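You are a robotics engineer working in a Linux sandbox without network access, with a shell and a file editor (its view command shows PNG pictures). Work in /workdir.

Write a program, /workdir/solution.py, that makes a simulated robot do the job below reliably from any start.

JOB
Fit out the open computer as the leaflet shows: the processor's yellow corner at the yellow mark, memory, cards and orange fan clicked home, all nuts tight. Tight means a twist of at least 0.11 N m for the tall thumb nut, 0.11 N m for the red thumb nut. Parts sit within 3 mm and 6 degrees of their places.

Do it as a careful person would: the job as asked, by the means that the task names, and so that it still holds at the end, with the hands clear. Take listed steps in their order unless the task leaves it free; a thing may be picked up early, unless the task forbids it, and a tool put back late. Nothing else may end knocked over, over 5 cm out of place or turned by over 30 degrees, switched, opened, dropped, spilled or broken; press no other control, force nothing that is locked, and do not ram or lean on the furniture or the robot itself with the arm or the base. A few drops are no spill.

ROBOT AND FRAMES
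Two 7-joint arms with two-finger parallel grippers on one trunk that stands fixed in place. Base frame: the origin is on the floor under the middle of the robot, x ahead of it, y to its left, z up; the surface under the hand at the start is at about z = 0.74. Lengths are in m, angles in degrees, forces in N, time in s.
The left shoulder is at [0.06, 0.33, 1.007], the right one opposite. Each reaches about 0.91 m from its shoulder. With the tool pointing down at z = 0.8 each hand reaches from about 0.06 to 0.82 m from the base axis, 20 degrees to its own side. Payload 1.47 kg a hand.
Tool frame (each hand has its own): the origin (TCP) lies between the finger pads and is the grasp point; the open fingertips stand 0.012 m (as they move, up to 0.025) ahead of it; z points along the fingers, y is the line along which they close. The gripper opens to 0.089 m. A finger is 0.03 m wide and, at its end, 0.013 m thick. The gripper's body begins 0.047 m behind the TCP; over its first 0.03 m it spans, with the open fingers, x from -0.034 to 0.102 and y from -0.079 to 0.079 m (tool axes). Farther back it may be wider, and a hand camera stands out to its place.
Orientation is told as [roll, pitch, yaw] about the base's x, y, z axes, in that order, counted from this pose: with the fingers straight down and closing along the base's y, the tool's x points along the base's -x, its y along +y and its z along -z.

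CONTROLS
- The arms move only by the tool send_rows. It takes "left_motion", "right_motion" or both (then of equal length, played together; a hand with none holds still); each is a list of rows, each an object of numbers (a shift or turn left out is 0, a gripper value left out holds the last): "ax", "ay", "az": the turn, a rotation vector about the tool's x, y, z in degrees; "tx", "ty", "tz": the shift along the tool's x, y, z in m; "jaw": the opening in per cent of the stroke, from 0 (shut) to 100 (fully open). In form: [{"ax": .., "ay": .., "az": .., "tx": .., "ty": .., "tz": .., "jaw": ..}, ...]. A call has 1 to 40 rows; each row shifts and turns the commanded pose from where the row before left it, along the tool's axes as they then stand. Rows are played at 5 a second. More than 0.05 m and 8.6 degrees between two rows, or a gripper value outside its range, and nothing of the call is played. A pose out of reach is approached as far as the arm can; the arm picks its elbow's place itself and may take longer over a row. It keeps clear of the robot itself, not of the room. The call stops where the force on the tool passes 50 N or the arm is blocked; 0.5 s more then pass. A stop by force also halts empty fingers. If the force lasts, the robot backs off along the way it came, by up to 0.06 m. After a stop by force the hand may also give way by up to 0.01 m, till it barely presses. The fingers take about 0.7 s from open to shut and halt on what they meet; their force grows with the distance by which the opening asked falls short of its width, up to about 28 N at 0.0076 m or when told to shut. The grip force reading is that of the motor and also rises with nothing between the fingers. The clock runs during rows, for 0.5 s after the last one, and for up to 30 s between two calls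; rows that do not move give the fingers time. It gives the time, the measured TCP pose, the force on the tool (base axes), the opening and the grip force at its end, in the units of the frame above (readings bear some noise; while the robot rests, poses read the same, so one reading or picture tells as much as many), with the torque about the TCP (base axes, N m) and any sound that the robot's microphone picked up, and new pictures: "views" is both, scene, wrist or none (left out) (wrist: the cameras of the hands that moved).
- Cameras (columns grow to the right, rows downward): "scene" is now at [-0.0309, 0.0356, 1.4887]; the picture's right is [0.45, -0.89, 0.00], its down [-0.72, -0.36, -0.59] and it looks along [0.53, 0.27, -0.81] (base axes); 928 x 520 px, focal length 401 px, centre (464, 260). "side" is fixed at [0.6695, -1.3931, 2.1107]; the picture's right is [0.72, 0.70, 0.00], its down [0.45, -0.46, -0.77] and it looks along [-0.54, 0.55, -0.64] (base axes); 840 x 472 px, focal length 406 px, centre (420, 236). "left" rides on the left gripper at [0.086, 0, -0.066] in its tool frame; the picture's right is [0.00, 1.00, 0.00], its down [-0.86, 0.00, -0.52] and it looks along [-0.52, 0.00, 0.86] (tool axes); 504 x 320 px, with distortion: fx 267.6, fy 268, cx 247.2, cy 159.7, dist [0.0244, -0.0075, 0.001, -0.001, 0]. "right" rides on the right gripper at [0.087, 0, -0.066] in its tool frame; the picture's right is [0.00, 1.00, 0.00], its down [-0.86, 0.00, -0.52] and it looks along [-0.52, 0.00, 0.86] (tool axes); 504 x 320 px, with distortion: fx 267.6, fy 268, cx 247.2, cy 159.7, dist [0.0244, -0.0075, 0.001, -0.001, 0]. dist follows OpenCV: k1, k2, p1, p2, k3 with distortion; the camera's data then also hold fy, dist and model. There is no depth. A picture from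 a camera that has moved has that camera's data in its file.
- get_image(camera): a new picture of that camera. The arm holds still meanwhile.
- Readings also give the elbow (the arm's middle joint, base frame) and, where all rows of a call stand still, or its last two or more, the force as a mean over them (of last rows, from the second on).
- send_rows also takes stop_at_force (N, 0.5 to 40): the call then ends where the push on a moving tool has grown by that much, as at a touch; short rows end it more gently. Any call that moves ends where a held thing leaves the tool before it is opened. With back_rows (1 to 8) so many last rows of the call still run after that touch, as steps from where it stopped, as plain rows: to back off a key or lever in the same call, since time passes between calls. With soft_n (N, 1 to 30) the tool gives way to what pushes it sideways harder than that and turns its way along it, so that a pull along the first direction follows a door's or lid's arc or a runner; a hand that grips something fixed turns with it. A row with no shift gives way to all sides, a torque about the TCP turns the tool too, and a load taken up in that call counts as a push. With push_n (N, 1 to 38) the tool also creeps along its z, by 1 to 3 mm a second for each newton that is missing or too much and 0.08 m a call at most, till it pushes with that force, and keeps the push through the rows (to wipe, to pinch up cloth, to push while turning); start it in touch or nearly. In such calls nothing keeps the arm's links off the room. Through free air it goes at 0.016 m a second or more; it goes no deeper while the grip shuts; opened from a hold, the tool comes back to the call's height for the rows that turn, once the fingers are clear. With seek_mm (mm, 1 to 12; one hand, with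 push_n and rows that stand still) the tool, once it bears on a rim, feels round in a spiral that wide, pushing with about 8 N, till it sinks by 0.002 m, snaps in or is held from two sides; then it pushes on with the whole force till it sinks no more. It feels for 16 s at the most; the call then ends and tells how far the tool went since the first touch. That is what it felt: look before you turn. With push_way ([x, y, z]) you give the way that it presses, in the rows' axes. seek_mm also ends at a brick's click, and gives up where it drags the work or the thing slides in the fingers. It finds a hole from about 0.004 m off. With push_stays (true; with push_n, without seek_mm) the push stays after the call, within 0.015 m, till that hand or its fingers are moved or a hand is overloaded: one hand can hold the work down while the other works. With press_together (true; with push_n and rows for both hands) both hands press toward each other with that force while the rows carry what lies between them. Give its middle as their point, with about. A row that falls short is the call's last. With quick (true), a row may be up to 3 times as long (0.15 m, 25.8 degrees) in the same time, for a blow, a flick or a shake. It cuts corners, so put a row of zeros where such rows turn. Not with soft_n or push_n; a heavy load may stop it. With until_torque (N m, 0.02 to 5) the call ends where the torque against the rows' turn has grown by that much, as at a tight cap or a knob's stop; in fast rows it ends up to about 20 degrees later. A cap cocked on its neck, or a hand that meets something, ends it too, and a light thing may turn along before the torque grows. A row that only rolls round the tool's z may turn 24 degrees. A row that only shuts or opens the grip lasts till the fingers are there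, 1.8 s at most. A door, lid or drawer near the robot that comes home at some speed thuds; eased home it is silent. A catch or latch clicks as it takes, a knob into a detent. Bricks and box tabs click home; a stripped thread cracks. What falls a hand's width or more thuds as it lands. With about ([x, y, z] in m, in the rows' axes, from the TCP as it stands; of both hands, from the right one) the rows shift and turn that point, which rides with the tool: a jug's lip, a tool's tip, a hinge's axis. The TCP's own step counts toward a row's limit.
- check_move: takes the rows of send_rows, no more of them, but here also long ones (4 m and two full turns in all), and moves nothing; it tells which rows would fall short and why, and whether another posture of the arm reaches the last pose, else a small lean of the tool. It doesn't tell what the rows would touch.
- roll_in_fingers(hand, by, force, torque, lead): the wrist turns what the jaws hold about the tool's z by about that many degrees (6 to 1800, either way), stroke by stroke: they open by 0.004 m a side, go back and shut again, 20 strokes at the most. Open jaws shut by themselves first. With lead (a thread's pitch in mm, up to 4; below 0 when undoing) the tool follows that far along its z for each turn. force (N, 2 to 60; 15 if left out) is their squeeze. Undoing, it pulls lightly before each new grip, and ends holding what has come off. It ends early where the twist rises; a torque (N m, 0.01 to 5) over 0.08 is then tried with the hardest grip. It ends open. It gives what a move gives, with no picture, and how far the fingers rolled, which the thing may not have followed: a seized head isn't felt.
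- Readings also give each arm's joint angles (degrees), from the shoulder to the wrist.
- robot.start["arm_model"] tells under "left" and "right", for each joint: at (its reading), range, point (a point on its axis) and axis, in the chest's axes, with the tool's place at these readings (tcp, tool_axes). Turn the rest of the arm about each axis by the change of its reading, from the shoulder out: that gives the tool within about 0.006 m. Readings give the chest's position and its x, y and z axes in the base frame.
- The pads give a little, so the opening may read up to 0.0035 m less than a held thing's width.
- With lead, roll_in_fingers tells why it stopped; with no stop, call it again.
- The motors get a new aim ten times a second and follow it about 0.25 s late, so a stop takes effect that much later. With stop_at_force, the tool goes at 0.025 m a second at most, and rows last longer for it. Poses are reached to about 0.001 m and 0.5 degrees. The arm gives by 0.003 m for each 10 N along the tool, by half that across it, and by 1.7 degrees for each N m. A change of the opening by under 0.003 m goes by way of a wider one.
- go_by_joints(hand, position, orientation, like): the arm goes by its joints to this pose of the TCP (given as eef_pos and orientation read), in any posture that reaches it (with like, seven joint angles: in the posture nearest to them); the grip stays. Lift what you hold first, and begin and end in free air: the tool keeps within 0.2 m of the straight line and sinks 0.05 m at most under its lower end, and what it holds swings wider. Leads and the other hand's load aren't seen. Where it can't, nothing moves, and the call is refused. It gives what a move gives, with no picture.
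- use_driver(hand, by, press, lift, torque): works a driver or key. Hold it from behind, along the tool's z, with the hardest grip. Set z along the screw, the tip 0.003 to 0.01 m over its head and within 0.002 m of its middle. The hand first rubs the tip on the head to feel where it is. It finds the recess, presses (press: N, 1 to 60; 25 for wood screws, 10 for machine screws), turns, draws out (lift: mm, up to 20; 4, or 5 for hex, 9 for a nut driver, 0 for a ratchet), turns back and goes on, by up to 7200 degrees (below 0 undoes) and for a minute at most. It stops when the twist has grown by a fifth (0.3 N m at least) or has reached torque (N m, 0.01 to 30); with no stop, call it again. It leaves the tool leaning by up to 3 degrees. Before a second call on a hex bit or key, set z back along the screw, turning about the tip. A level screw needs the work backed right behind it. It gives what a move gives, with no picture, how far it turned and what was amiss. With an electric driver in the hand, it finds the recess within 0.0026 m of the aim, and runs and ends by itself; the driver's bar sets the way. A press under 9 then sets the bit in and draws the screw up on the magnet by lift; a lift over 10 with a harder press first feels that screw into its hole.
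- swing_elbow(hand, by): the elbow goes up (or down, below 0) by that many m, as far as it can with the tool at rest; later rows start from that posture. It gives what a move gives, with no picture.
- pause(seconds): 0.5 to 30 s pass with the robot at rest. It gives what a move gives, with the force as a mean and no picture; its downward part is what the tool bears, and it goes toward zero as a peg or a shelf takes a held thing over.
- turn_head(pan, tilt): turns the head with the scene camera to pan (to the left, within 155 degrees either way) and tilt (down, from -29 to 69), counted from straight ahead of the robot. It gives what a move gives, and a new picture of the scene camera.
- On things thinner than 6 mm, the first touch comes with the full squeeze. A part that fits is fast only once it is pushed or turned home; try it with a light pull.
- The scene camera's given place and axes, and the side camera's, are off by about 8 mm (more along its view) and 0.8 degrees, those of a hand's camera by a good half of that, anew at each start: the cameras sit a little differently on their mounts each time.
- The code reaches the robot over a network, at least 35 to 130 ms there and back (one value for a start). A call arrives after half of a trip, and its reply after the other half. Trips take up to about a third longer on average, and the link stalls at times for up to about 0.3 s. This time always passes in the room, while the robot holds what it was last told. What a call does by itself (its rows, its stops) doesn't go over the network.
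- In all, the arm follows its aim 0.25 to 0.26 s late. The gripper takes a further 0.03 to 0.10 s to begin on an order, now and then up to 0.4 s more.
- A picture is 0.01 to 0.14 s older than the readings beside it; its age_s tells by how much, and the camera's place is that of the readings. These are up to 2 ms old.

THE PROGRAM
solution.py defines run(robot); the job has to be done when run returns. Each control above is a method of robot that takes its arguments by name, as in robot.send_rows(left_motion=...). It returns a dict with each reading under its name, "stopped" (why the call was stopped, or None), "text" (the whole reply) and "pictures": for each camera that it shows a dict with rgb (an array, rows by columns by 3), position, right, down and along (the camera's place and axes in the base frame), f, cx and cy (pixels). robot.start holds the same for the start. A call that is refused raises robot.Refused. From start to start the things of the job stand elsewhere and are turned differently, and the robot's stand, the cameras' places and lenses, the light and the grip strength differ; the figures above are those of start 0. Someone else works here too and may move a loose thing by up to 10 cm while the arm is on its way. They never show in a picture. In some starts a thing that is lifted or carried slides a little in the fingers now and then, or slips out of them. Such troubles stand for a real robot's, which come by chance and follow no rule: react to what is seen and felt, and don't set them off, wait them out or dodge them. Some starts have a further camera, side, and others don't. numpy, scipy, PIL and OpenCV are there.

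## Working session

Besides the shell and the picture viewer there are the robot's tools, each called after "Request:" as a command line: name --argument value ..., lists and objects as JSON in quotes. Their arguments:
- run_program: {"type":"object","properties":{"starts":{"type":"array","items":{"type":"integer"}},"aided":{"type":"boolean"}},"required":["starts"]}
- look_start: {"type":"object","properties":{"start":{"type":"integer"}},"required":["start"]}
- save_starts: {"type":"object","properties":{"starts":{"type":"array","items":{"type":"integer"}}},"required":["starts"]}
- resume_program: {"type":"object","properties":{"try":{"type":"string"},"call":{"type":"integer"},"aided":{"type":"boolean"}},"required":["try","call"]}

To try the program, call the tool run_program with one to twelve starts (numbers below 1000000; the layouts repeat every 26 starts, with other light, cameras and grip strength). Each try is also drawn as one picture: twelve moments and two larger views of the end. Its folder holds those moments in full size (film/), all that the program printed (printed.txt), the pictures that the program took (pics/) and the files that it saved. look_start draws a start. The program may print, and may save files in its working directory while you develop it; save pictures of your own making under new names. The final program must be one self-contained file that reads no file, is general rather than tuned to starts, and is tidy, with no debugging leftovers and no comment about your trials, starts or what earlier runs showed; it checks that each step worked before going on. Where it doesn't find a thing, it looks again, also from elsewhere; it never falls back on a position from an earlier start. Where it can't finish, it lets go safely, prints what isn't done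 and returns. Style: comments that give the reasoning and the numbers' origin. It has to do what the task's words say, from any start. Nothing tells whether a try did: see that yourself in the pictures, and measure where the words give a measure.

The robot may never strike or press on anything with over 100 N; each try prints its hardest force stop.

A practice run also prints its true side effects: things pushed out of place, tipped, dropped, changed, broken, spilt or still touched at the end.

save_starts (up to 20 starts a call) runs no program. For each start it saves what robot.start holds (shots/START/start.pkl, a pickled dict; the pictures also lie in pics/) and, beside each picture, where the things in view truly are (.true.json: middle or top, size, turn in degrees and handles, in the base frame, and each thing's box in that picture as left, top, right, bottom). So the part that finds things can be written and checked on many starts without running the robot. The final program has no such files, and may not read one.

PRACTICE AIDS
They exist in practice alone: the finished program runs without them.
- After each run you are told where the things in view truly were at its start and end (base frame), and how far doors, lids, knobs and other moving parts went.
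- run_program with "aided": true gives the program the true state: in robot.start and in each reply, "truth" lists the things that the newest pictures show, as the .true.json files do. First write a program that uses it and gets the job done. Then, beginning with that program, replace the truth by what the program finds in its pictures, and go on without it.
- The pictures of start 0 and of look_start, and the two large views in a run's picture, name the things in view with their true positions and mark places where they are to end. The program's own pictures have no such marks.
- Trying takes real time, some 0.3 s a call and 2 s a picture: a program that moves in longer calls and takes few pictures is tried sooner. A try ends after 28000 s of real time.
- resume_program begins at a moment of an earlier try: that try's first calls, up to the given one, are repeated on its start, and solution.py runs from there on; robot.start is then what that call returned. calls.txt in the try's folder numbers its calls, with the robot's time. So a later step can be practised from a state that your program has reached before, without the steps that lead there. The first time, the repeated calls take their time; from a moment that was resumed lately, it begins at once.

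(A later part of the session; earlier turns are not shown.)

```bash
cd /workdir && cat dev/touches.py; python3 dev/touches.py 033 2>&1 | cut -c1-200 | head -50; grep -ac "heard: pop" runs/033_start*/log.txt; grep -a "STOP.*force\|50 N" runs/033_start419/log.txt | cut -c1-300
```

```text
"""unexpected touches: nearest obstacle points in the tool frame"""
import sys; sys.path.insert(0,'/workdir/dev'); sys.path.insert(0,'/tmp')
from rp import *
import re
def parse(l):
    m=re.match(r'\s*([\d.]+) c\s*\d+ #(\d+)\s+\. (\w\w) (\w) (\d*) *(\[[^\]]*\])? *(\[[^\]]*\])? *(.*?)-> \[([^\]]*)\] \[([^\]]*)\] F \[([^\]]*)\] w([\d.]+) dt([\d.]+) (STOP)?(.*)',l)
    if not m: return
    f=lambda s: np.array(s.strip('[]').replace(',',' ').split(),float) if s else None
    return dict(t=float(m[1]),n=int(m[2]),c=m[3],h=m[4],rows=m[5],d=f(m[6]),jaw=m[7],what=m[8],p=f(m[9]),o=f(m[10]),F=f(m[11]),w=float(m[12]),dt=float(m[13]),stop=bool(m[14]),text=m[15])
def sdist(P,S):
    p=np.abs(apply(inverse(S.T),P))-S.half[:,None]
    return (norm(np.maximum(p,0))+np.minimum(p.max(-1),0))
if __name__=='__main__':
  for run in sorted(sum((glob.glob(f'runs/{r}*') for r in sys.argv[1:]),[])):
    if not os.path.exists(run+'/rec.pkl'): continue
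    lines=open(run+'/log.txt',errors='ignore').read().split('\n'); t=None; last=None
    for l in lines:
        c=parse(l)
        if c: last=c
        if 'PRINT' in l and re.search('met some|caught|was stopped',l):
            t=t or Try(run[5:]); c=last
            sts=[e[-1] for e in t.ev if e[0]!='view' and e[-1]['calls']<=c['n']]
            t.restore(sts[-1]); T=tool_pose(c['p'],c['o']); G=gripper(c['w']); out=[]
            for th in t.b.known[1:]:
                if th.hand: continue
                P=apply(inverse(T)@th.T,th.model.edge_point); d=sdist(P,G); k=np.unravel_index(d.argmin(),d.shape)
                if d.min()<14: out.append((d.min(),f"{th.model.name[:7]} {d.min():.0f} s{k[0]} x{P[k[1],0]:.0f} t{abs(P[k[1],1])-c['w']/2:.0f} d{fingertip(c['w'])-P[k[1],2]:.0f}"))
            print(run[5:].replace('_start',':'),int(c['t']),l.split('PRINT ')[1].replace('the ','').replace('something','s.')[:44],f"w{c['w']:.0f} z{c['p'][2]:.0f} tilt{angle(T[:3,2],-Z):.0f} |",'; '.join(o[1] for o in sorted(out)[:3]))
033:416 1227 case fan: fingers caught on s. as they left  w36 z821 tilt1 | case -0 s3 x11 t31 d37
033:416 1475 disk drive: disk drive met s. above its plac w10 z845 tilt0 | 
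033:416 1506 disk drive: disk drive met s. above its plac w10 z844 tilt0 | 
033:417 184 processor: fingers met s. before they were r w44 z789 tilt18 | orange  3 s1 x10 t14 d2
033:417 1529 disk drive: disk drive met s. above its plac w10 z889 tilt0 | 
033:417 1553 disk drive: disk drive met s. above its plac w10 z889 tilt1 | 
033:418 1217 case fan: fingers caught on s. as they left  w41 z817 tilt1 | case -4 s3 x-2 t31 d41
033:426 727 tall thumb nut: fingers met s. before they w w23 z776 tilt30 | tall th 2 s0 x14 t-2 d2; case 4 s8 x12 t63 d68
033:426 1693 case fan: fingers caught on s. as they left  w40 z817 tilt1 | case -4 s3 x-4 t19 d41
runs/033_start415/log.txt:0
runs/033_start416/log.txt:0
runs/033_start417/log.txt:0
runs/033_start418/log.txt:0
runs/033_start419/log.txt:0
runs/033_start421/log.txt:0
runs/033_start425/log.txt:0
runs/033_start426/log.txt:0
runs/033_start427/log.txt:0
runs/033_start433/log.txt:0
runs/033_start436/log.txt:0
runs/033_start440/log.txt:0
 183.5 c 152 #75       . se r 21 [-0.2  0.1 51.6]  stop_at_force=4 -> [ 671.  -154.4  764.7] [   0.   -14.9 -131.6] F [0.1 0.3 0.2] w54.0 dt5.2 STOP stopped in row 21 (right hand): the force on the tool changed by as much as was asked; the commanded pose now lies on the row's line, as far along as t
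 204.0 c 154 #80       . se r 17 [ 6.5  0.  24.1]  stop_at_force=4 -> [364.6 -67.8 768.8] [  0.2 -14.9 -90.1] F [-0.6  0.3 -0.3] w36.8 dt3.7 STOP stopped in row 16 (right hand): the force on the tool changed by as much as was asked; the commanded pose now lies on the row's line, as far along as the 
 242.5 c 157 #96       . se l 21 [-0.1  0.1 52.1]  stop_at_force=4 -> [366.9 -62.2 762. ] [-0.1  0.   0.6] F [ 0.  -0.2  0.6] w53.8 dt5.4 STOP stopped in row 21 (left hand): the force on the tool changed by as much as was asked; the commanded pose now lies on the row's line, as far along as the tool
 243.8 c 157 #97       . se l 7 [0. 0. 0.] [0.0] push_n=3 -> [368.  -64.3 766.3] [-0.1 -0.1  0.6] F [-0.6 -0.5  2.1] w33.1 dt1.3 STOP stops so far: 1, the hardest at 50 N | stopped in row 3 (left hand): the force on the tool passed its limit at 50 N (the readings are from after the stop); the comman
 248.3 c 157 #98       . se l 13 [  -0.2   -0.2 -124.1]  stop_at_force=16 -> [367.8 -64.2 855.6] [-0.2 -0.2  0.7] F [-0.1  0.5 -0.1] w0.0 dt4.5 STOP stops so far: 1, the hardest at 50 N | stopped in row 11 (left hand): the held thing left the tool; the commanded pose is now the measured one
 250.2 c 157 #99       . se l 4 [  0.   -0.  -32.7]  stop_at_force=16 -> [367.  -62.9 888.9] [-0.2 -0.2  0.7] F [-0.4  0.7 -0.4] w0.0 dt1.9  stops so far: 1, the hardest at 50 N
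 252.1 c 157 #100      . go l     -> [ 327.2 -106.9  960.3] [ -0.1 -14.8  30.1] F [ 0.   0.1 -0.2] w0.0 dt1.9  stops so far: 1, the hardest at 50 N
 253.9 c 157 #102      . go l     -> [439.2 -21.9 968.1] [20.1  9.5 91.8] F [-0.1  0.3 -0.1] w0.0 dt1.8  stops so far: 1, the hardest at 50 N
 256.4 c 157 #104      . go l     -> [249.7 -16.  960.3] [  0.1 -15.  -30.3] F [0.  0.1 1.1] w0.0 dt2.5  stops so far: 1, the hardest at 50 N
 261.5 c 158 #106      . go l     -> [445.  -60.8 961.2] [   0.1  -15.  -150.1] F [ 0.2 -0.2 -0.1] w0.0 dt5.1  stops so far: 1, the hardest at 50 N
 268.4 c 160 #108      . go l     -> [ 351.2  550.  1119.6] [-0.1  0.1 90.2] F [-0.3 -0.3  0.5] w0.0 dt6.9  stops so far: 1, the hardest at 50 N
 270.4 c 160 #109      . go r     -> [339.4 -47.8 933.1] [  0.1  15.3 150.1] F [ 0.1  0.3 -0.4] w52.7 dt2.0  stops so far: 1, the hardest at 50 N
 272.5 c 161 #111      . go r     -> [ 333.1 -122.5  923.8] [  0.  -15.   60.1] F [-0.2  0.1  0.5] w52.7 dt2.1  stops so far: 1, the hardest at 50 N
 275.6 c 161 #113      . go r     -> [323.  -15.6 923.4] [  20.2    9.7 -148.4] F [ 0.3  0.1 -0.6] w52.7 dt3.1  stops so far: 1, the hardest at 50 N
 278.1 c 162 #115      . se l 1 [0. 0. 0.] [54.0]  -> [ 351.2  550.1 1119.3] [-0.1  0.1 90.2] F [-0.4 -1.2  0. ] w53.7 dt2.5  stops so far: 1, the hardest at 50 N
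 280.3 c 162 #116      . go r     -> [ 299.3 -349.8 1149. ] [-0.1 -0.1 90. ] F [-0.1  0.1  0.1] w52.7 dt2.2  stops so far: 1, the hardest at 50 N
 283.7 c 162 #117      . go l     -> [ 506.7  273.3 1011.2] [   0.1   -0.3 -179.9] F [-0.2 -0.1  0.2] w53.7 dt3.4  stops so far: 1, the hardest at 50 N
 287.1 c 162 #118      . go l     -> [365.1 -62.9 885.6] [  0.2   0.  -89.5] F [ 1.2 -0.5  0.3] w53.7 dt3.4  stops so far: 1, the hardest at 50 N
 291.2 c 163 #120      . se l 8 [ 0.1 -0.1 75.4]  stop_at_force=4 -> [367.  -63.7 812. ] [  0.2   0.  -89.6] F [-0.1  0.3 -0.3] w53.7 dt4.1  stops so far: 1, the hardest at 50 N
 296.4 c 163 #122      . se l 21 [-0.3  0.3 52.1]  stop_at_force=4 -> [366.9 -62.9 762.1] [  0.1   0.  -89.6] F [ 0.7 -0.1 -0.1] w53.7 dt5.2 STOP stops so far: 1, the hardest at 50 N | stopped in row 21 (left hand): the force on the tool changed by as much as was asked; the commanded pose now lies o
 298.6 c 163 #123      . se l 7 [0. 0. 0.] [0.0] push_n=3 -> [367.7 -64.3 765.7] [  0.2  -0.4 -89.6] F [ 0.3 -0.4  3.2] w32.9 dt2.2  stops so far: 1, the hardest at 50 N
 301.0 c 163 #124      . se l 13 [  -0.9    0.4 -124.2]  stop_at_force=16 -> [365.7 -62.1 804. ] [  0.1  -0.3 -89.7] F [-0.7 -0.2  0.5] w0.0 dt2.4 STOP stops so far: 1, the hardest at 50 N | stopped in row 5 (left hand): the held thing left the tool; the commanded pose is now the measured one
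 305.0 c 163 #125      . se l 9 [  0.    0.  -84.3]  stop_at_force=16 -> [365.5 -62.4 889. ] [  0.1  -0.3 -89.7] F [-0.2 -1.4 -0.8] w0.0 dt4.0  stops so far: 1, the hardest at 50 N
 306.5 c 163 #126      . go l     -> [396.7 -80.5 978.7] [  -0.1   15.  -119.8] F [0.6 0.1 0.9] w0.0 dt1.5  stops so far: 1, the hardest at 50 N
 309.4 c 164 #128      . go l     -> [298.8 -57.4 966.5] [-20.3   9.5 118. ] F [ 1.3 -0.1  0.1] w0.0 dt2.9  stops so far: 1, the hardest at 50 N
 313.1 c 164 #130      . go l     -> [236.7 -58.4 960.6] [  0.1 -14.8  -0.1] F [0.6 0.5 0.9] w0.0 dt3.7  stops so far: 1, the hardest at 50 N
 315.2 c 164 #132      . go l     -> [ 320.  -178.   960.5] [ -0.2 -14.8  60.2] F [-1.3 -0.1 -0.7] w0.0 dt2.1  stops so far: 1, the hardest at 50 N
 319.4 c 167 #134      . go l     -> [301.9 -97.6 923.9] [  0.  -15.3  29.9] F [-0.5  0.5  0.3] w0.0 dt4.2  stops so far: 1, the hardest at 50 N
 321.4 c 167 #136      . go l     -> [419.  -21.7 926.4] [ 20.2   9.9 121.7] F [-0.7  0.  -0.8] w0.0 dt2.0  stops so far: 1, the hardest at 50 N
 326.0 c 168 #138      . go l     -> [369.2 -37.7 937.1] [  0.2   0.1 -90.1] F [ 0.3 -0.2  0.9] w0.0 dt4.6  stops so far: 1, the hardest at 50 N
 328.6 c 169 #140      . se l 1 [0. 0. 0.] [54.0]  -> [369.5 -37.6 937.2] [  0.2   0.1 -90.1] F [-0.4 -0.1  0.5] w54.1 dt2.6  stops so far: 1, the hardest at 50 N
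 334.6 c 169 #141      . go l     -> [366.  -61.9 885.1] [ 0.2 -0.2  0.5] F [ 0.5 -0.4 -0.7] w54.1 dt6.0  stops so far: 1, the hardest at 50 N
 338.7 c 169 #143      . se l 8 [ 0.1 -0.4 75.4]  stop_at_force=4 -> [367.7 -61.6 809.7] [ 0.2 -0.1  0.5] F [-0.1  0.  -0.9] w54.1 dt4.1  stops so far: 1, the hardest at 50 N
 344.1 c 170 #145      . se l 21 [-0.3  0.2 52.1]  stop_at_force=4 -> [366.8 -62.3 762.8] [ 0.2 -0.1  0.5] F [-0.8 -0.1  0. ] w54.1 dt5.4 STOP stops so far: 1, the hardest at 50 N | stopped in row 21 (left hand): the force on the tool changed by as much as was asked; the commanded pose now lies on t
 346.8 c 170 #146      . se l 7 [0. 0. 0.] [0.0] push_n=3 -> [368.6 -62.8 767.3] [-0.1 -0.1  0.5] F [ 0.6 -1.5  2.5] w32.9 dt2.7  stops so far: 1, the hardest at 50 N
 352.3 c 170 #147      . se l 13 [  -0.2   -0.2 -124.1]  stop_at_force=16 -> [369.2 -61.2 889.6] [-0.1 -0.1  0.5] F [-0.8 -0.5 -0.4] w32.9 dt5.5  stops so far: 1, the hardest at 50 N
 357.4 c 170 #148      . go l     -> [484.4 329.  890.4] [  0.1   0.  -87.9] F [-0.4 -0.2 -0.4] w32.9 dt5.1  stops so far: 1, the hardest at 50 N
 361.9 c 170 #150      . se l 9 [-1.  -0.7 85.2]  stop_at_force=4 -> [484.2 329.2 805.4] [  0.1  -0.1 -87.9] F [ 0.  -0.1 -0.1] w32.9 dt4.5  stops so far: 1, the hardest at 50 N
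 363.2 c 171 #152      . se l 1 [0.4 0.6 8. ]  stop_at_force=4 -> [485.8 328.7 797.4] [  0.1   0.  -87.8] F [0.  0.1 0.2] w32.9 dt1.3  stops so far: 1, the hardest at 50 N
 367.0 c 171 #153      . se l 16 [-0.   0.  17.5]  stop_at_force=4 -> [484.7 329.  782.8] [  0.1   0.  -87.9] F [-0.9  0.4  0.4] w32.9 dt3.8 STOP stops so far: 1, the hardest at 50 N | stopped in row 16 (left hand): the force on the tool changed by as much as was asked; the commanded pose now lies o
 369.1 c 171 #154      . se l 8 [0. 0. 0.]  soft_n=2 push_n=3 -> [484.7 329.  782.8] [  0.1   0.  -87.9] F [-1.  -0.4  1.7] w32.9 dt2.1  stops so far: 1, the hardest at 50 N
 370.1 c 171 #155      . se l 1 [0. 0. 0.] [48.9]  -> [486.2 328.4 780.7] [  0.1   0.  -87.9] F [-0.9 -0.1 -0.3] w49.3 dt1.0  stops so far: 1, the hardest at 50 N
 372.7 c 171 #156      . se l 10 [  0.   0. -45.]  stop_at_force=8 -> [485.9 328.  827.8] [  0.2   0.  -87.9] F [0.2 0.4 0.3] w49.3 dt2.6  stops so far: 1, the hardest at 50 N
 375.7 c 171 #158      . se l 6 [  0.  -0. -59.]  stop_at_force=16 -> [485.2 328.6 885.5] [  0.2   0.  -87.9] F [ 0.4  0.4 -0.3] w49.3 dt3.0  stops so far: 1, the hardest at 50 N
 377.9 c 172 #160    . go l     -> [485.9 334.2 902.9] [  0.1   0.  -59.8] F [-0.2  0.3 -0.1] w49.3 dt2.2  stops so far: 1, the hardest at 50 N
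 381.3 c 172 #162    . go l     -> [527.9 329.  896.5] [  0.  -15.1 179.8] F [ 0.2  0.8 -1.3] w49.3 dt3.4  stops so far: 1, the hardest at 50 N
 383.6 c 172 #164    . go l     -> [483.2 289.9 896. ] [  0.  -15.   89.9] F [-1.1 -0.3  0.2] w49.3 dt2.3  stops so far: 1, the hardest at 50 N
 386.5 c 174 #166      . se l 1 [0. 0. 0.] [0.0]  -> [483.4 289.7 896.2] [  0. -15.  90.] F [-0.3  0.6  0. ] w0.0 dt2.9  stops so far: 1, the hardest at 50 N
 388.0 c 174 #167      . go l     -> [486.1 330.8 889.2] [ 0.  -0.2 74.9] F [-0.4  0.6 -0.7] w0.0 dt1.5  stops so far: 1, the hardest at 50 N
 392.5 c 174 #168      . se l 10 [ 0.   0.  96.6]  stop_at_force=4 -> [485.6 329.6 791. ] [ 0.  -0.3 75. ] F [ 0.8  0.  -0.7] w0.0 dt4.5  stops so far: 1, the hardest at 50 N
 394.6 c 174 #169      . se l 14 [ 0.  0. 20.]  stop_at_force=4 -> [485.3 330.  783.5] [ 0.  -0.2 75. ] F [ 1.  -0.2  0.3] w0.0 dt2.1 STOP stops so far: 1, the hardest at 50 N | stopped in row 7 (left hand): the force on the tool changed by as much as was asked; the commanded pose now lies on the ro
 399.9 c 174 #170      . se l 24 [ 0.7 -1.9 -0. ]  push_n=3 -> [485.8 329.1 785. ] [ 0.1 -0.2 74.9] F [-1.7  0.3  1.2] w0.0 dt5.3  stops so far: 1, the hardest at 50 N
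 404.7 c 174 #171      . se l 11 [  -0.    -0.  -103.3]  stop_at_force=16 -> [486.  328.6 886.3] [-0.1 -0.3 75. ] F [ 0.   0.8 -0.4] w0.0 dt4.8  stops so far: 1, the hardest at 50 N
 406.0 c 174 #172    . go l     -> [483.2 326.9 900.8] [ 0.  -0.3 90. ] F [-0.8 -0.8  0.9] w0.0 dt1.3  stops so far: 1, the hardest at 50 N
 408.2 c 175 #174    . go l     -> [464.9 377.  891.2] [  20.6    9.8 -177.9] F [-0.8  0.1 -1.4] w0.0 dt2.2  stops so far: 1, the hardest at 50 N
 411.2 c 175 #176    . go l     -> [449.  310.9 895.1] [ -0.1 -14.9  30.1] F [-0.2 -0.6 -0.1] w0.0 dt3.0  stops so far: 1, the hardest at 50 N
 415.1 c 177 #178      . se l 1 [0. 0. 0.] [70.0]  -> [449.1 311.4 895.3] [ -0.1 -14.9  30.2] F [-0.3  0.4  0.3] w70.3 dt3.9  stops so far: 1, the hardest at 50 N
 417.2 c 177 #179      . go l     -> [568.1  24.9 881.5] [ 0.   0.  79.6] F [-0.3 -0.4  0.4] w70.3 dt2.1  stops so far: 1, the hardest at 50 N
 420.4 c 178 #181      . se l 7 [ 0.3  0.2 62.3]  stop_at_force=4 -> [568.4  25.7 820.1] [ 0.   0.  79.6] F [-0.9 -0.3  0.8] w70.3 dt3.2  stops so far: 1, the hardest at 50 N
 424.8 c 178 #183      . se l 18 [ 0.1  0.1 45. ]  stop_at_force=4 -> [569.3  25.3 775. ] [-0.1  0.  79.6] F [ 0.5 -0.1  0.2] w70.3 dt4.4  stops so far: 1, the hardest at 50 N
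 426.3 c 178 #184      . se l 1 [0. 0. 0.] [0.0]  -> [567.9  25.8 775.1] [-0.1  0.1 79.6] F [ 1.3 -0.9  0.2] w54.0 dt1.5  stops so far: 1, the hardest at 50 N
 431.8 c 178 #185      . se l 13 [  -0.2    0.2 -124. ]  stop_at_force=16 -> [568.6  24.5 897.8] [-0.1  0.1 79.6] F [ 0.1 -0.3 -1.8] w54.0 dt5.5  stops so far: 1, the hardest at 50 N
 434.0 c 178 #186      . go l     -> [485.2 330.  899.2] [  -0.1    0.  -177.9] F [ 0.3  0.  -0.8] w54.0 dt2.2  stops so far: 1, the hardest at 50 N
 437.9 c 178 #188      . se l 8 [ 0.5  0.5 76. ]  stop_at_force=4 -> [485.9 329.9 823. ] [   0.     0.  -177.8] F [-0.1  0.  -1.4] w54.0 dt3.9  stops so far: 1, the hardest at 50 N
 439.4 c 179 #190      . se l 1 [0.  0.1 8. ]  stop_at_force=4 -> [486.2 328.9 814.6] [   0.     0.  -177.8] F [ 1.2 -0.1 -1.6] w54.0 dt1.5  stops so far: 1, the hardest at 50 N
 443.3 c 179 #191      . se l 17 [ 0.  0. 22.]  stop_at_force=4 -> [486.5 328.3 795.4] [   0.2    0.2 -177.9] F [-0.4  0.1  2.3] w54.0 dt3.9  stops so far: 1, the hardest at 50 N
< truncated lines 116-456 >
..., the hardest at 50 N
1836.3 c 327 #693      . se l 2 [-0.   0.6 11. ]  stop_at_force=4 -> [505.7 183.1 886.5] [ -0.1   0.2 -78.3] F [ 0.   0.1 -0.4] w21.9 dt1.5  stops so far: 1, the hardest at 50 N
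1837.7 c 328 #695      . se l 1 [-0.6 -0.3  8. ]  stop_at_force=4 -> [505.7 182.1 877.7] [ -0.1   0.2 -78.4] F [-0.6  0.8  0.3] w21.9 dt1.4  stops so far: 1, the hardest at 50 N
1840.2 c 328 #696      . se l 16 [-0.   0.  19.5]  stop_at_force=4 -> [504.9 182.7 868.5] [ -0.1   0.  -78.3] F [ 0.   0.4 -0.4] w21.9 dt2.5 STOP stops so far: 1, the hardest at 50 N | stopped in row 10 (left hand): the force on the tool changed by as much as was asked; the commanded pose now lies o
1846.8 c 328 #697      . se l 30 [-0.1  1.2 -0. ]  push_n=3 -> [504.5 182.9 866.5] [ 0.   0.1 41.6] F [-3.1 -1.1  3.6] w21.9 dt6.6  stops so far: 1, the hardest at 50 N
1848.6 c 328 #698      . se l 6 [0. 0. 0.]  push_n=3 -> [504.6 182.9 866.5] [ 0.   0.2 41.8] F [-2.3 -2.  -1.8] w21.9 dt1.8  stops so far: 1, the hardest at 50 N
1849.5 c 328 #699      . se l 1 [0. 0. 0.] [30.9]  -> [504.9 183.1 868.4] [ 0.   0.2 41.8] F [-0.3 -0.3 -0.4] w30.7 dt0.9  stops so far: 1, the hardest at 50 N
1851.9 c 328 #700      . se l 9 [ -0.  -0. -45.]  stop_at_force=8 -> [505.  183.6 914.8] [ 0.   0.2 41.8] F [ 0.4  0.4 -0.3] w30.7 dt2.4  stops so far: 1, the hardest at 50 N
1853.6 c 329 #703    . se l 1 [0. 0. 0.] [30.0]  -> [505.1 183.5 914.6] [ 0.   0.2 41.8] F [-0.5  0.8  0. ] w30.7 dt1.7  stops so far: 1, the hardest at 50 N
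1857.0 c 329 #704    . go l     -> [505.  183.4 931. ] [ -0.1   0.  171.5] F [-0.5 -0.1  0.8] w30.7 dt3.4  stops so far: 1, the hardest at 50 N
1858.5 c 329 #706    . se l 3 [-0.  0. 20.]  stop_at_force=4 -> [505.5 182.6 910.1] [ -0.1   0.  171.4] F [-0.2 -0.7 -0.1] w30.7 dt1.5  stops so far: 1, the hardest at 50 N
1862.9 c 329 #708    . se l 18 [ 0.  0. 45.]  stop_at_force=4 -> [504.5 181.7 865. ] [ -0.1   0.  171.4] F [ 0.  -0.2  0.1] w30.7 dt4.4  stops so far: 1, the hardest at 50 N
1920.5 c 329 #709    . ro l    by=900 torque=0.16 -> [504.1 183.4 862.7] [ -0.1   0.5 171.3] F [0.9 0.6 1. ] w32.8 dt57.6  stops so far: 1, the hardest at 50 N | fingers rolled: 900.0 | strokes: 7
1921.2 c 329 #710    . go l     -> [504.1 183.5 862.7] [ -0.1  -0.1 171.3] F [ 0.5 -0.3 -0.9] w32.8 dt0.7  stops so far: 1, the hardest at 50 N
1979.1 c 329 #711    . ro l    by=900 torque=0.16 -> [505.  183.6 860.9] [  0.5   0.3 170.3] F [-0.1  0.2  0.3] w32.8 dt57.9  stops so far: 1, the hardest at 50 N | fingers rolled: 900.0 | strokes: 7
1979.9 c 329 #712    . go l     -> [504.4 183.8 860.5] [  0.1  -0.1 170.4] F [-0.2 -0.2 -0.6] w32.8 dt0.8  stops so far: 1, the hardest at 50 N
1981.6 c 329 #713    . se l 3 [  0.   0. -27.]  stop_at_force=16 -> [504.2 182.6 889.5] [  0.2  -0.1 170.4] F [ 0.7  0.4 -0.5] w32.8 dt1.7  stops so far: 1, the hardest at 50 N
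1984.9 c 331 #715      . go l     -> [672.  115.6 895. ] [  20.2   10.  -148.6] F [ 0.3 -0.2 -0.5] w32.8 dt3.3  stops so far: 1, the hardest at 50 N
1986.7 c 332 #717      . go l     -> [670.6  30.1 945.5] [-20.4   9.8 147.9] F [0.  0.9 0.1] w32.8 dt1.8  stops so far: 1, the hardest at 50 N
1991.1 c 332 #719      . go l     -> [669.4  86.9 898.5] [  0.  -15.    0.1] F [-0.8  0.2  0. ] w32.8 dt4.4  stops so far: 1, the hardest at 50 N
1993.4 c 333 #721      . se l 1 [0. 0. 0.] [37.0]  -> [669.5  86.9 898.9] [  0.  -15.1   0.2] F [-0.2 -0.6 -0.7] w36.5 dt2.3  stops so far: 1, the hardest at 50 N
1994.8 c 333 #722      . go l     -> [700.3  89.6 890.5] [-4.7 -0.4 34.2] F [ 0.2 -0.3  0.5] w36.5 dt1.4  stops so far: 1, the hardest at 50 N
1998.4 c 334 #724      . se l 7 [ 2.9  0.1 66.7]  stop_at_force=4 -> [701.6  84.1 823.6] [-4.9 -1.9 34.6] F [ 0.2 -0.2  0.4] w36.5 dt3.6  stops so far: 1, the hardest at 50 N
2003.0 c 334 #726      . se l 18 [ 0.   0.2 44.2]  stop_at_force=4 -> [705.1  82.1 779.2] [-5.2 -2.3 36.1] F [-0.7  0.8 -0.1] w36.5 dt4.6  stops so far: 1, the hardest at 50 N
2003.9 c 334 #727      . se l 1 [0. 0. 0.] [0.0]  -> [704.7  80.8 779.5] [-5.7 -2.4 36.1] F [-1.1  0.1  1.6] w22.4 dt0.9  stops so far: 1, the hardest at 50 N
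2009.2 c 334 #728      . se l 12 [  -4.3  -11.  -114.8]  stop_at_force=16 -> [705.8  82.2 895.2] [-5.7 -2.3 36.1] F [ 1.   0.  -0.3] w22.4 dt5.3  stops so far: 1, the hardest at 50 N
2019.6 c 339 #729      . go l     -> [614.7 -32.6 894.8] [   5.3   15.  -118.6] F [-0.3  0.5  0.3] w22.4 dt10.4  stops so far: 1, the hardest at 50 N
2024.3 c 339 #730      . se l 11 [-27.2  -9.2 101.7]  stop_at_force=4 -> [615.7 -32.7 791.4] [   5.3   15.  -118.6] F [-0.3 -0.5  0.4] w22.4 dt4.7  stops so far: 1, the hardest at 50 N
2028.1 c 339 #731      . se l 17 [-6.4 -2.2 24.1]  stop_at_force=4 -> [615.7 -33.9 771.2] [   5.3   15.  -118.6] F [0.6 1.  0.7] w21.9 dt3.8 STOP stops so far: 1, the hardest at 50 N | stopped in row 16 (left hand): the force on the tool changed by as much as was asked; the commanded pose now lies o
2029.1 c 339 #732      . se l 1 [0. 0. 0.] [37.9]  -> [615.7 -33.8 771.1] [   5.3   15.  -118.6] F [ 0.5  0.  -0.2] w37.6 dt1.0  stops so far: 1, the hardest at 50 N
2031.5 c 339 #733      . se l 9 [ -0.   0. -45.]  stop_at_force=8 -> [606.9 -41.2 815.2] [   5.3   15.  -118.6] F [-0.5  0.1  0.2] w37.6 dt2.4  stops so far: 1, the hardest at 50 N
2035.3 c 339 #734      . se l 9 [ -0.    0.  -82.2]  stop_at_force=16 -> [590.8 -56.  892.9] [   5.3   15.  -118.6] F [ 0.4 -0.3 -0.2] w37.6 dt3.8  stops so far: 1, the hardest at 50 N
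2037.3 c 340 #735      . go l     -> [616.7 -32.4 893.3] [  0.1  -0.1 -89.9] F [-0.7  0.6  0.5] w37.6 dt2.0  stops so far: 1, the hardest at 50 N
2040.8 c 341 #737      . go l     -> [617.2 -41.  894.3] [ -0.1   0.2 150.2] F [0.2 0.4 0.2] w37.6 dt3.5  stops so far: 1, the hardest at 50 N
2044.2 c 341 #739      . go l     -> [611.1 -37.8 893. ] [ 0.   0.1 30. ] F [ 0.  -0.7 -0.6] w37.6 dt3.4  stops so far: 1, the hardest at 50 N
2048.6 c 345 #741      . se l 1 [0. 0. 0.] [37.0]  -> [612.3 -38.1 892.7] [-0.2  0.  30.1] F [ 0.  -0.5  0.8] w37.6 dt4.4  stops so far: 1, the hardest at 50 N
2053.2 c 345 #742      . go l     -> [620.3 -33.1 888. ] [   0.    -0.2 -136.1] F [-0.6 -0.5 -0.5] w37.6 dt4.6  stops so far: 1, the hardest at 50 N
2057.0 c 345 #744      . se l 7 [-0.3  0.3 69.6]  stop_at_force=4 -> [620.3 -32.3 817.6] [   0.1   -0.2 -136.1] F [ 0.  -0.2  0.4] w37.6 dt3.8  stops so far: 1, the hardest at 50 N
2061.9 c 346 #746      . se l 19 [ 0.1 -0.1 45. ]  stop_at_force=4 -> [620.4 -31.9 772.4] [   0.    -0.2 -136.1] F [-0.9  0.2 -0.6] w37.6 dt4.9  stops so far: 1, the hardest at 50 N
2063.1 c 346 #747      . se l 1 [0. 0. 0.] [0.0]  -> [620.5 -31.9 772.6] [   0.1   -0.2 -136.2] F [-0.7 -0.2  1.4] w22.0 dt1.2  stops so far: 1, the hardest at 50 N
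2068.6 c 346 #748      . se l 13 [   0.     0.  -123.1]  stop_at_force=16 -> [620.7 -32.8 897.5] [   0.1   -0.2 -136.1] F [ 0.3 -0.2  0.2] w22.0 dt5.5  stops so far: 1, the hardest at 50 N
2071.0 c 346 #749      . go l     -> [601.6 187.3 895.7] [ -0.3   0.  -74.8] F [-0.1  0.   0.1] w22.0 dt2.4  stops so far: 1, the hardest at 50 N
2073.2 c 346 #751      . se l 2 [-1.3  0.7 11. ]  stop_at_force=4 -> [602.8 189.2 886.2] [ -0.3   0.  -74.8] F [ 0.2 -0.6 -0.5] w22.0 dt2.2  stops so far: 1, the hardest at 50 N
2074.5 c 346 #753      . se l 1 [0.2 0.1 8. ]  stop_at_force=4 -> [602.2 187.8 877.1] [ -0.3   0.  -74.8] F [-0.3 -0.5  0.1] w22.0 dt1.3  stops so far: 1, the hardest at 50 N
2077.2 c 346 #754      . se l 16 [-0.   0.  19.5]  stop_at_force=4 -> [601.5 186.9 866.7] [ -0.2   0.  -74.8] F [ 1.2 -1.2 -3.5] w22.0 dt2.7 STOP stops so far: 1, the hardest at 50 N | stopped in row 10 (left hand): the force on the tool changed by as much as was asked; the commanded pose now lies o
2083.7 c 346 #755      . se l 30 [-0.1  1.3 -0. ]  push_n=3 -> [601.5 186.9 866.3] [-0.1  0.2 44.9] F [-3.3 -0.8  3.4] w22.0 dt6.5  stops so far: 1, the hardest at 50 N
2085.5 c 346 #756      . se l 6 [0. 0. 0.]  push_n=3 -> [601.6 187.  866.3] [-0.1  0.2 45.1] F [-1.5 -1.9 -3.3] w22.0 dt1.8  stops so far: 1, the hardest at 50 N
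2086.4 c 346 #757      . se l 1 [0. 0. 0.] [31.0]  -> [601.3 189.1 866.8] [ 0.   0.2 45.1] F [0.4 1.  0.6] w30.8 dt0.9  stops so far: 1, the hardest at 50 N
2089.0 c 346 #758      . se l 10 [ -0.  -0. -45.]  stop_at_force=8 -> [602.  187.1 912.7] [-0.1  0.2 45.1] F [-0.6 -0.3  0.5] w30.8 dt2.6  stops so far: 1, the hardest at 50 N
2090.7 c 347 #761    . se l 1 [0. 0. 0.] [30.0]  -> [601.9 187.3 912.3] [ 0.   0.2 45.1] F [ 0.2 -0.6  0.6] w30.8 dt1.7  stops so far: 1, the hardest at 50 N
2093.6 c 347 #762    . go l     -> [602.6 186.7 930.9] [  0.   -0.1 165.3] F [-0.1  1.  -0.2] w30.8 dt2.9  stops so far: 1, the hardest at 50 N
2095.2 c 347 #764    . se l 3 [-0.  0. 20.]  stop_at_force=4 -> [602.5 188.7 909.8] [  0.   -0.2 165.3] F [-0.4 -0.7  0.9] w30.8 dt1.6  stops so far: 1, the hardest at 50 N
2099.8 c 348 #766    . se l 19 [ 0.  0. 45.]  stop_at_force=4 -> [601.4 188.5 864.5] [  0.   -0.2 165.3] F [-0.2 -0.4  0. ] w30.8 dt4.6  stops so far: 1, the hardest at 50 N
2148.9 c 348 #767    . ro l    by=900 torque=0.16 -> [601.3 186.5 863. ] [  0.8  -0.5 -15.2] F [ 0.4 -1.3  0. ] w33.1 dt49.1  stops so far: 1, the hardest at 50 N | fingers rolled: 900.0 | strokes: 6
2149.7 c 348 #768    . go l     -> [601.9 187.9 863.8] [  0.1  -0.2 -15.3] F [ 0.  -0.3  0.3] w33.1 dt0.8  stops so far: 1, the hardest at 50 N
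2206.5 c 348 #769    . ro l    by=900 torque=0.16 -> [601.4 186.8 863.1] [  0.4  -0.8 -15.6] F [ 0.3  0.3 -0.2] w33.1 dt56.8  stops so far: 1, the hardest at 50 N | fingers rolled: 900.0 | strokes: 6
2207.3 c 348 #770    . go l     -> [600.2 187.4 861.9] [  0.    0.1 -15.8] F [0.3 0.5 0. ] w33.1 dt0.8  stops so far: 1, the hardest at 50 N
2230.0 c 348 #771    . ro l    by=900 torque=0.16 -> [601.9 187.7 861. ] [ 0.2 -0.1 67.6] F [ 0.1 -0.2 -0.7] w33.1 dt22.7 STOP stops so far: 1, the hardest at 50 N | fingers rolled: 141.0 | strokes: 3 | stopped: the twist at the wrist rose to the torque asked for
2231.7 c 348 #772    . se l 3 [  0.    0.  -27.6]  stop_at_force=16 -> [602.  186.8 889.2] [ 0.1 -0.1 67.6] F [-0.4 -0.2  0.1] w33.1 dt1.7  stops so far: 1, the hardest at 50 N
2234.0 c 349 #774    . se l 1 [0. 0. 0.] [30.0]  -> [601.9 187.  888.7] [ 0.2 -0.1 67.6] F [-0.7  0.6 -0.5] w29.7 dt2.3  stops so far: 1, the hardest at 50 N
2236.3 c 349 #775    . go l     -> [504.7 183.4 925.8] [  0.    0.2 152.6] F [ 0.2  0.4 -0.7] w29.7 dt2.3  stops so far: 1, the hardest at 50 N
2237.9 c 349 #777    . se l 3 [ 0.  0. 20.]  stop_at_force=4 -> [505.7 183.5 906.8] [  0.    0.1 152.5] F [-0.5  0.5 -0.2] w29.7 dt1.6  stops so far: 1, the hardest at 50 N
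2242.5 c 349 #779    . se l 19 [-0. -0. 45.]  stop_at_force=4 -> [504.9 183.9 862. ] [  0.    0.1 152.3] F [0.4 0.4 0. ] w29.7 dt4.6  stops so far: 1, the hardest at 50 N
2257.0 c 349 #780    . ro l    by=900 torque=0.16 -> [505.1 182.5 861.4] [ 0.2  0.2 70.8] F [-0.7 -0.5 -0.6] w33.0 dt14.5 STOP stops so far: 1, the hardest at 50 N | fingers rolled: 108.0 | strokes: 3 | stopped: the twist at the wrist rose to the torque asked for
2258.6 c 349 #781    . se l 3 [  0.    0.  -27.2]  stop_at_force=16 -> [505.7 182.4 886.8] [ 0.2  0.2 70.8] F [ 0.2  0.5 -0.1] w33.0 dt1.6  stops so far: 1, the hardest at 50 N
2260.4 c 350 #783    . se l 1 [0. 0. 0.] [30.0]  -> [505.2 184.2 889.6] [ 0.2  0.2 70.8] F [-0.6  0.2  0.3] w29.6 dt1.8  stops so far: 1, the hardest at 50 N
2262.7 c 350 #784    . go l     -> [602.3 188.4 925.3] [  0.2   0.  152.4] F [ 0.5 -0.1  0.2] w29.6 dt2.3  stops so far: 1, the hardest at 50 N
2264.3 c 350 #786    . se l 3 [ 0.  0. 20.]  stop_at_force=4 -> [602.8 186.3 904.1] [  0.2   0.  152.4] F [-0.3  0.1  0.3] w29.6 dt1.6  stops so far: 1, the hardest at 50 N
2268.7 c 351 #788    . se l 18 [ 0.  0. 45.]  stop_at_force=4 -> [603.  186.9 858.1] [  0.2   0.  152.4] F [ 0.8 -1.  -0.4] w29.6 dt4.4  stops so far: 1, the hardest at 50 N
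2279.7 c 351 #789    . ro l    by=900 torque=0.16 -> [602.8 187.1 857.9] [  0.2   0.1 146.6] F [-0.5 -1.   0.1] w32.8 dt11.0 STOP stops so far: 1, the hardest at 50 N | fingers rolled: 2.0 | strokes: 2 | stopped: the twist at the wrist rose to the torque asked for
2281.4 c 351 #790    . se l 4 [  0.    0.  -30.7]  stop_at_force=16 -> [602.4 186.5 890.9] [  0.2   0.2 146.6] F [-0.2  0.4 -0.7] w32.8 dt1.7  stops so far: 1, the hardest at 50 N
2285.4 c 354 #792      . se l 1 [0. 0. 0.] [56.1]  -> [602.5 186.6 890.7] [  0.2   0.1 146.6] F [-0.2 -0.1  0. ] w55.7 dt4.0  stops so far: 1, the hardest at 50 N
2287.4 c 354 #793      . go l     -> [ 413.9 -157.3  884.8] [ 0.2 -0.3 46. ] F [-0.6 -0.4  0.6] w55.7 dt2.0  stops so far: 1, the hardest at 50 N
2289.7 c 354 #795      . se l 4 [ 0.2  0.6 36.8]  stop_at_force=4 -> [ 414.3 -155.9  849. ] [ 0.2  0.3 45.7] F [0.1 0.5 0.1] w55.7 dt2.3  stops so far: 1, the hardest at 50 N
2294.3 c 354 #797      . se l 19 [-0.3  0.1 45.1]  stop_at_force=4 -> [ 413.7 -157.4  803. ] [ 0.2  0.3 45.7] F [-0.5  0.2  0.1] w55.7 dt4.6  stops so far: 1, the hardest at 50 N
2295.8 c 354 #798      . se l 1 [0. 0. 0.] [0.0]  -> [ 413.6 -157.4  803.2] [ 0.2  0.3 45.7] F [ 0.3  0.6 -0.2] w40.2 dt1.5  stops so far: 1, the hardest at 50 N
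2301.2 c 354 #799      . se l 13 [   0.3   -0.1 -123.7]  stop_at_force=16 -> [ 413.  -156.1  928.6] [ 0.2  0.3 45.7] F [ 0.8  0.1 -6. ] w40.2 dt5.4  stops so far: 1, the hardest at 50 N
2305.4 c 354 #800      . go l     -> [577.9 336.2 927.3] [  0.   -0.1 -87.8] F [-0.6  0.6 -6.3] w40.2 dt4.2  stops so far: 1, the hardest at 50 N
2309.5 c 354 #802      . se l 8 [-0.8 -0.2 80. ]  stop_at_force=4 -> [578.6 333.8 846.6] [ -0.1  -0.2 -87.2] F [ 0.3  0.2 -6.7] w40.2 dt4.1  stops so far: 1, the hardest at 50 N
2310.8 c 355 #804      . se l 1 [-0.5  0.3  8. ]  stop_at_force=4 -> [578.7 334.1 839.9] [ -0.1  -0.2 -87.2] F [-0.9 -0.3 -6.2] w40.2 dt1.3  stops so far: 1, the hardest at 50 N
2313.5 c 355 #805      . se l 19 [-0.   0.  30.5]  stop_at_force=4 -> [578.6 334.4 825.9] [ -0.1  -0.2 -87.3] F [ 0.1  1.2 -6.7] w40.2 dt2.7 STOP stops so far: 1, the hardest at 50 N | stopped in row 11 (left hand): the force on the tool changed by as much as was asked; the commanded pose now lies o
2315.7 c 355 #806      . se l 8 [0. 0. 0.]  soft_n=2 push_n=6 -> [579.4 335.1 810.7] [  0.1   0.1 -87.5] F [-0.6 -0.5  1.5] w40.2 dt2.2  stops so far: 1, the hardest at 50 N
2317.5 c 355 #807      . se l 1 [0. 0. 0.] [56.2]  -> [579.1 335.1 810.9] [  0.1   0.  -87.6] F [-0.2  0.1  0.6] w55.8 dt1.8  stops so far: 1, the hardest at 50 N
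2320.0 c 355 #808      . se l 10 [ -0.   0. -45.]  stop_at_force=8 -> [578.3 333.9 852.4] [  0.1   0.  -87.6] F [ 0.  -0.1  0. ] w55.8 dt2.5  stops so far: 1, the hardest at 50 N
2321.9 c 355 #810      . se l 4 [  0.   0. -30.]  stop_at_force=16 -> [579.2 333.7 881.7] [  0.1   0.  -87.6] F [-0.4 -0.8  0.3] w55.8 dt1.9  stops so far: 1, the hardest at 50 N
2327.5 c 355 #812  . go l     -> [ 350.7  550.2 1119.5] [ 0.1 -0.1 89.8] F [-0.3  0.8  0.4] w55.8 dt5.6  stops so far: 1, the hardest at 50 N
```

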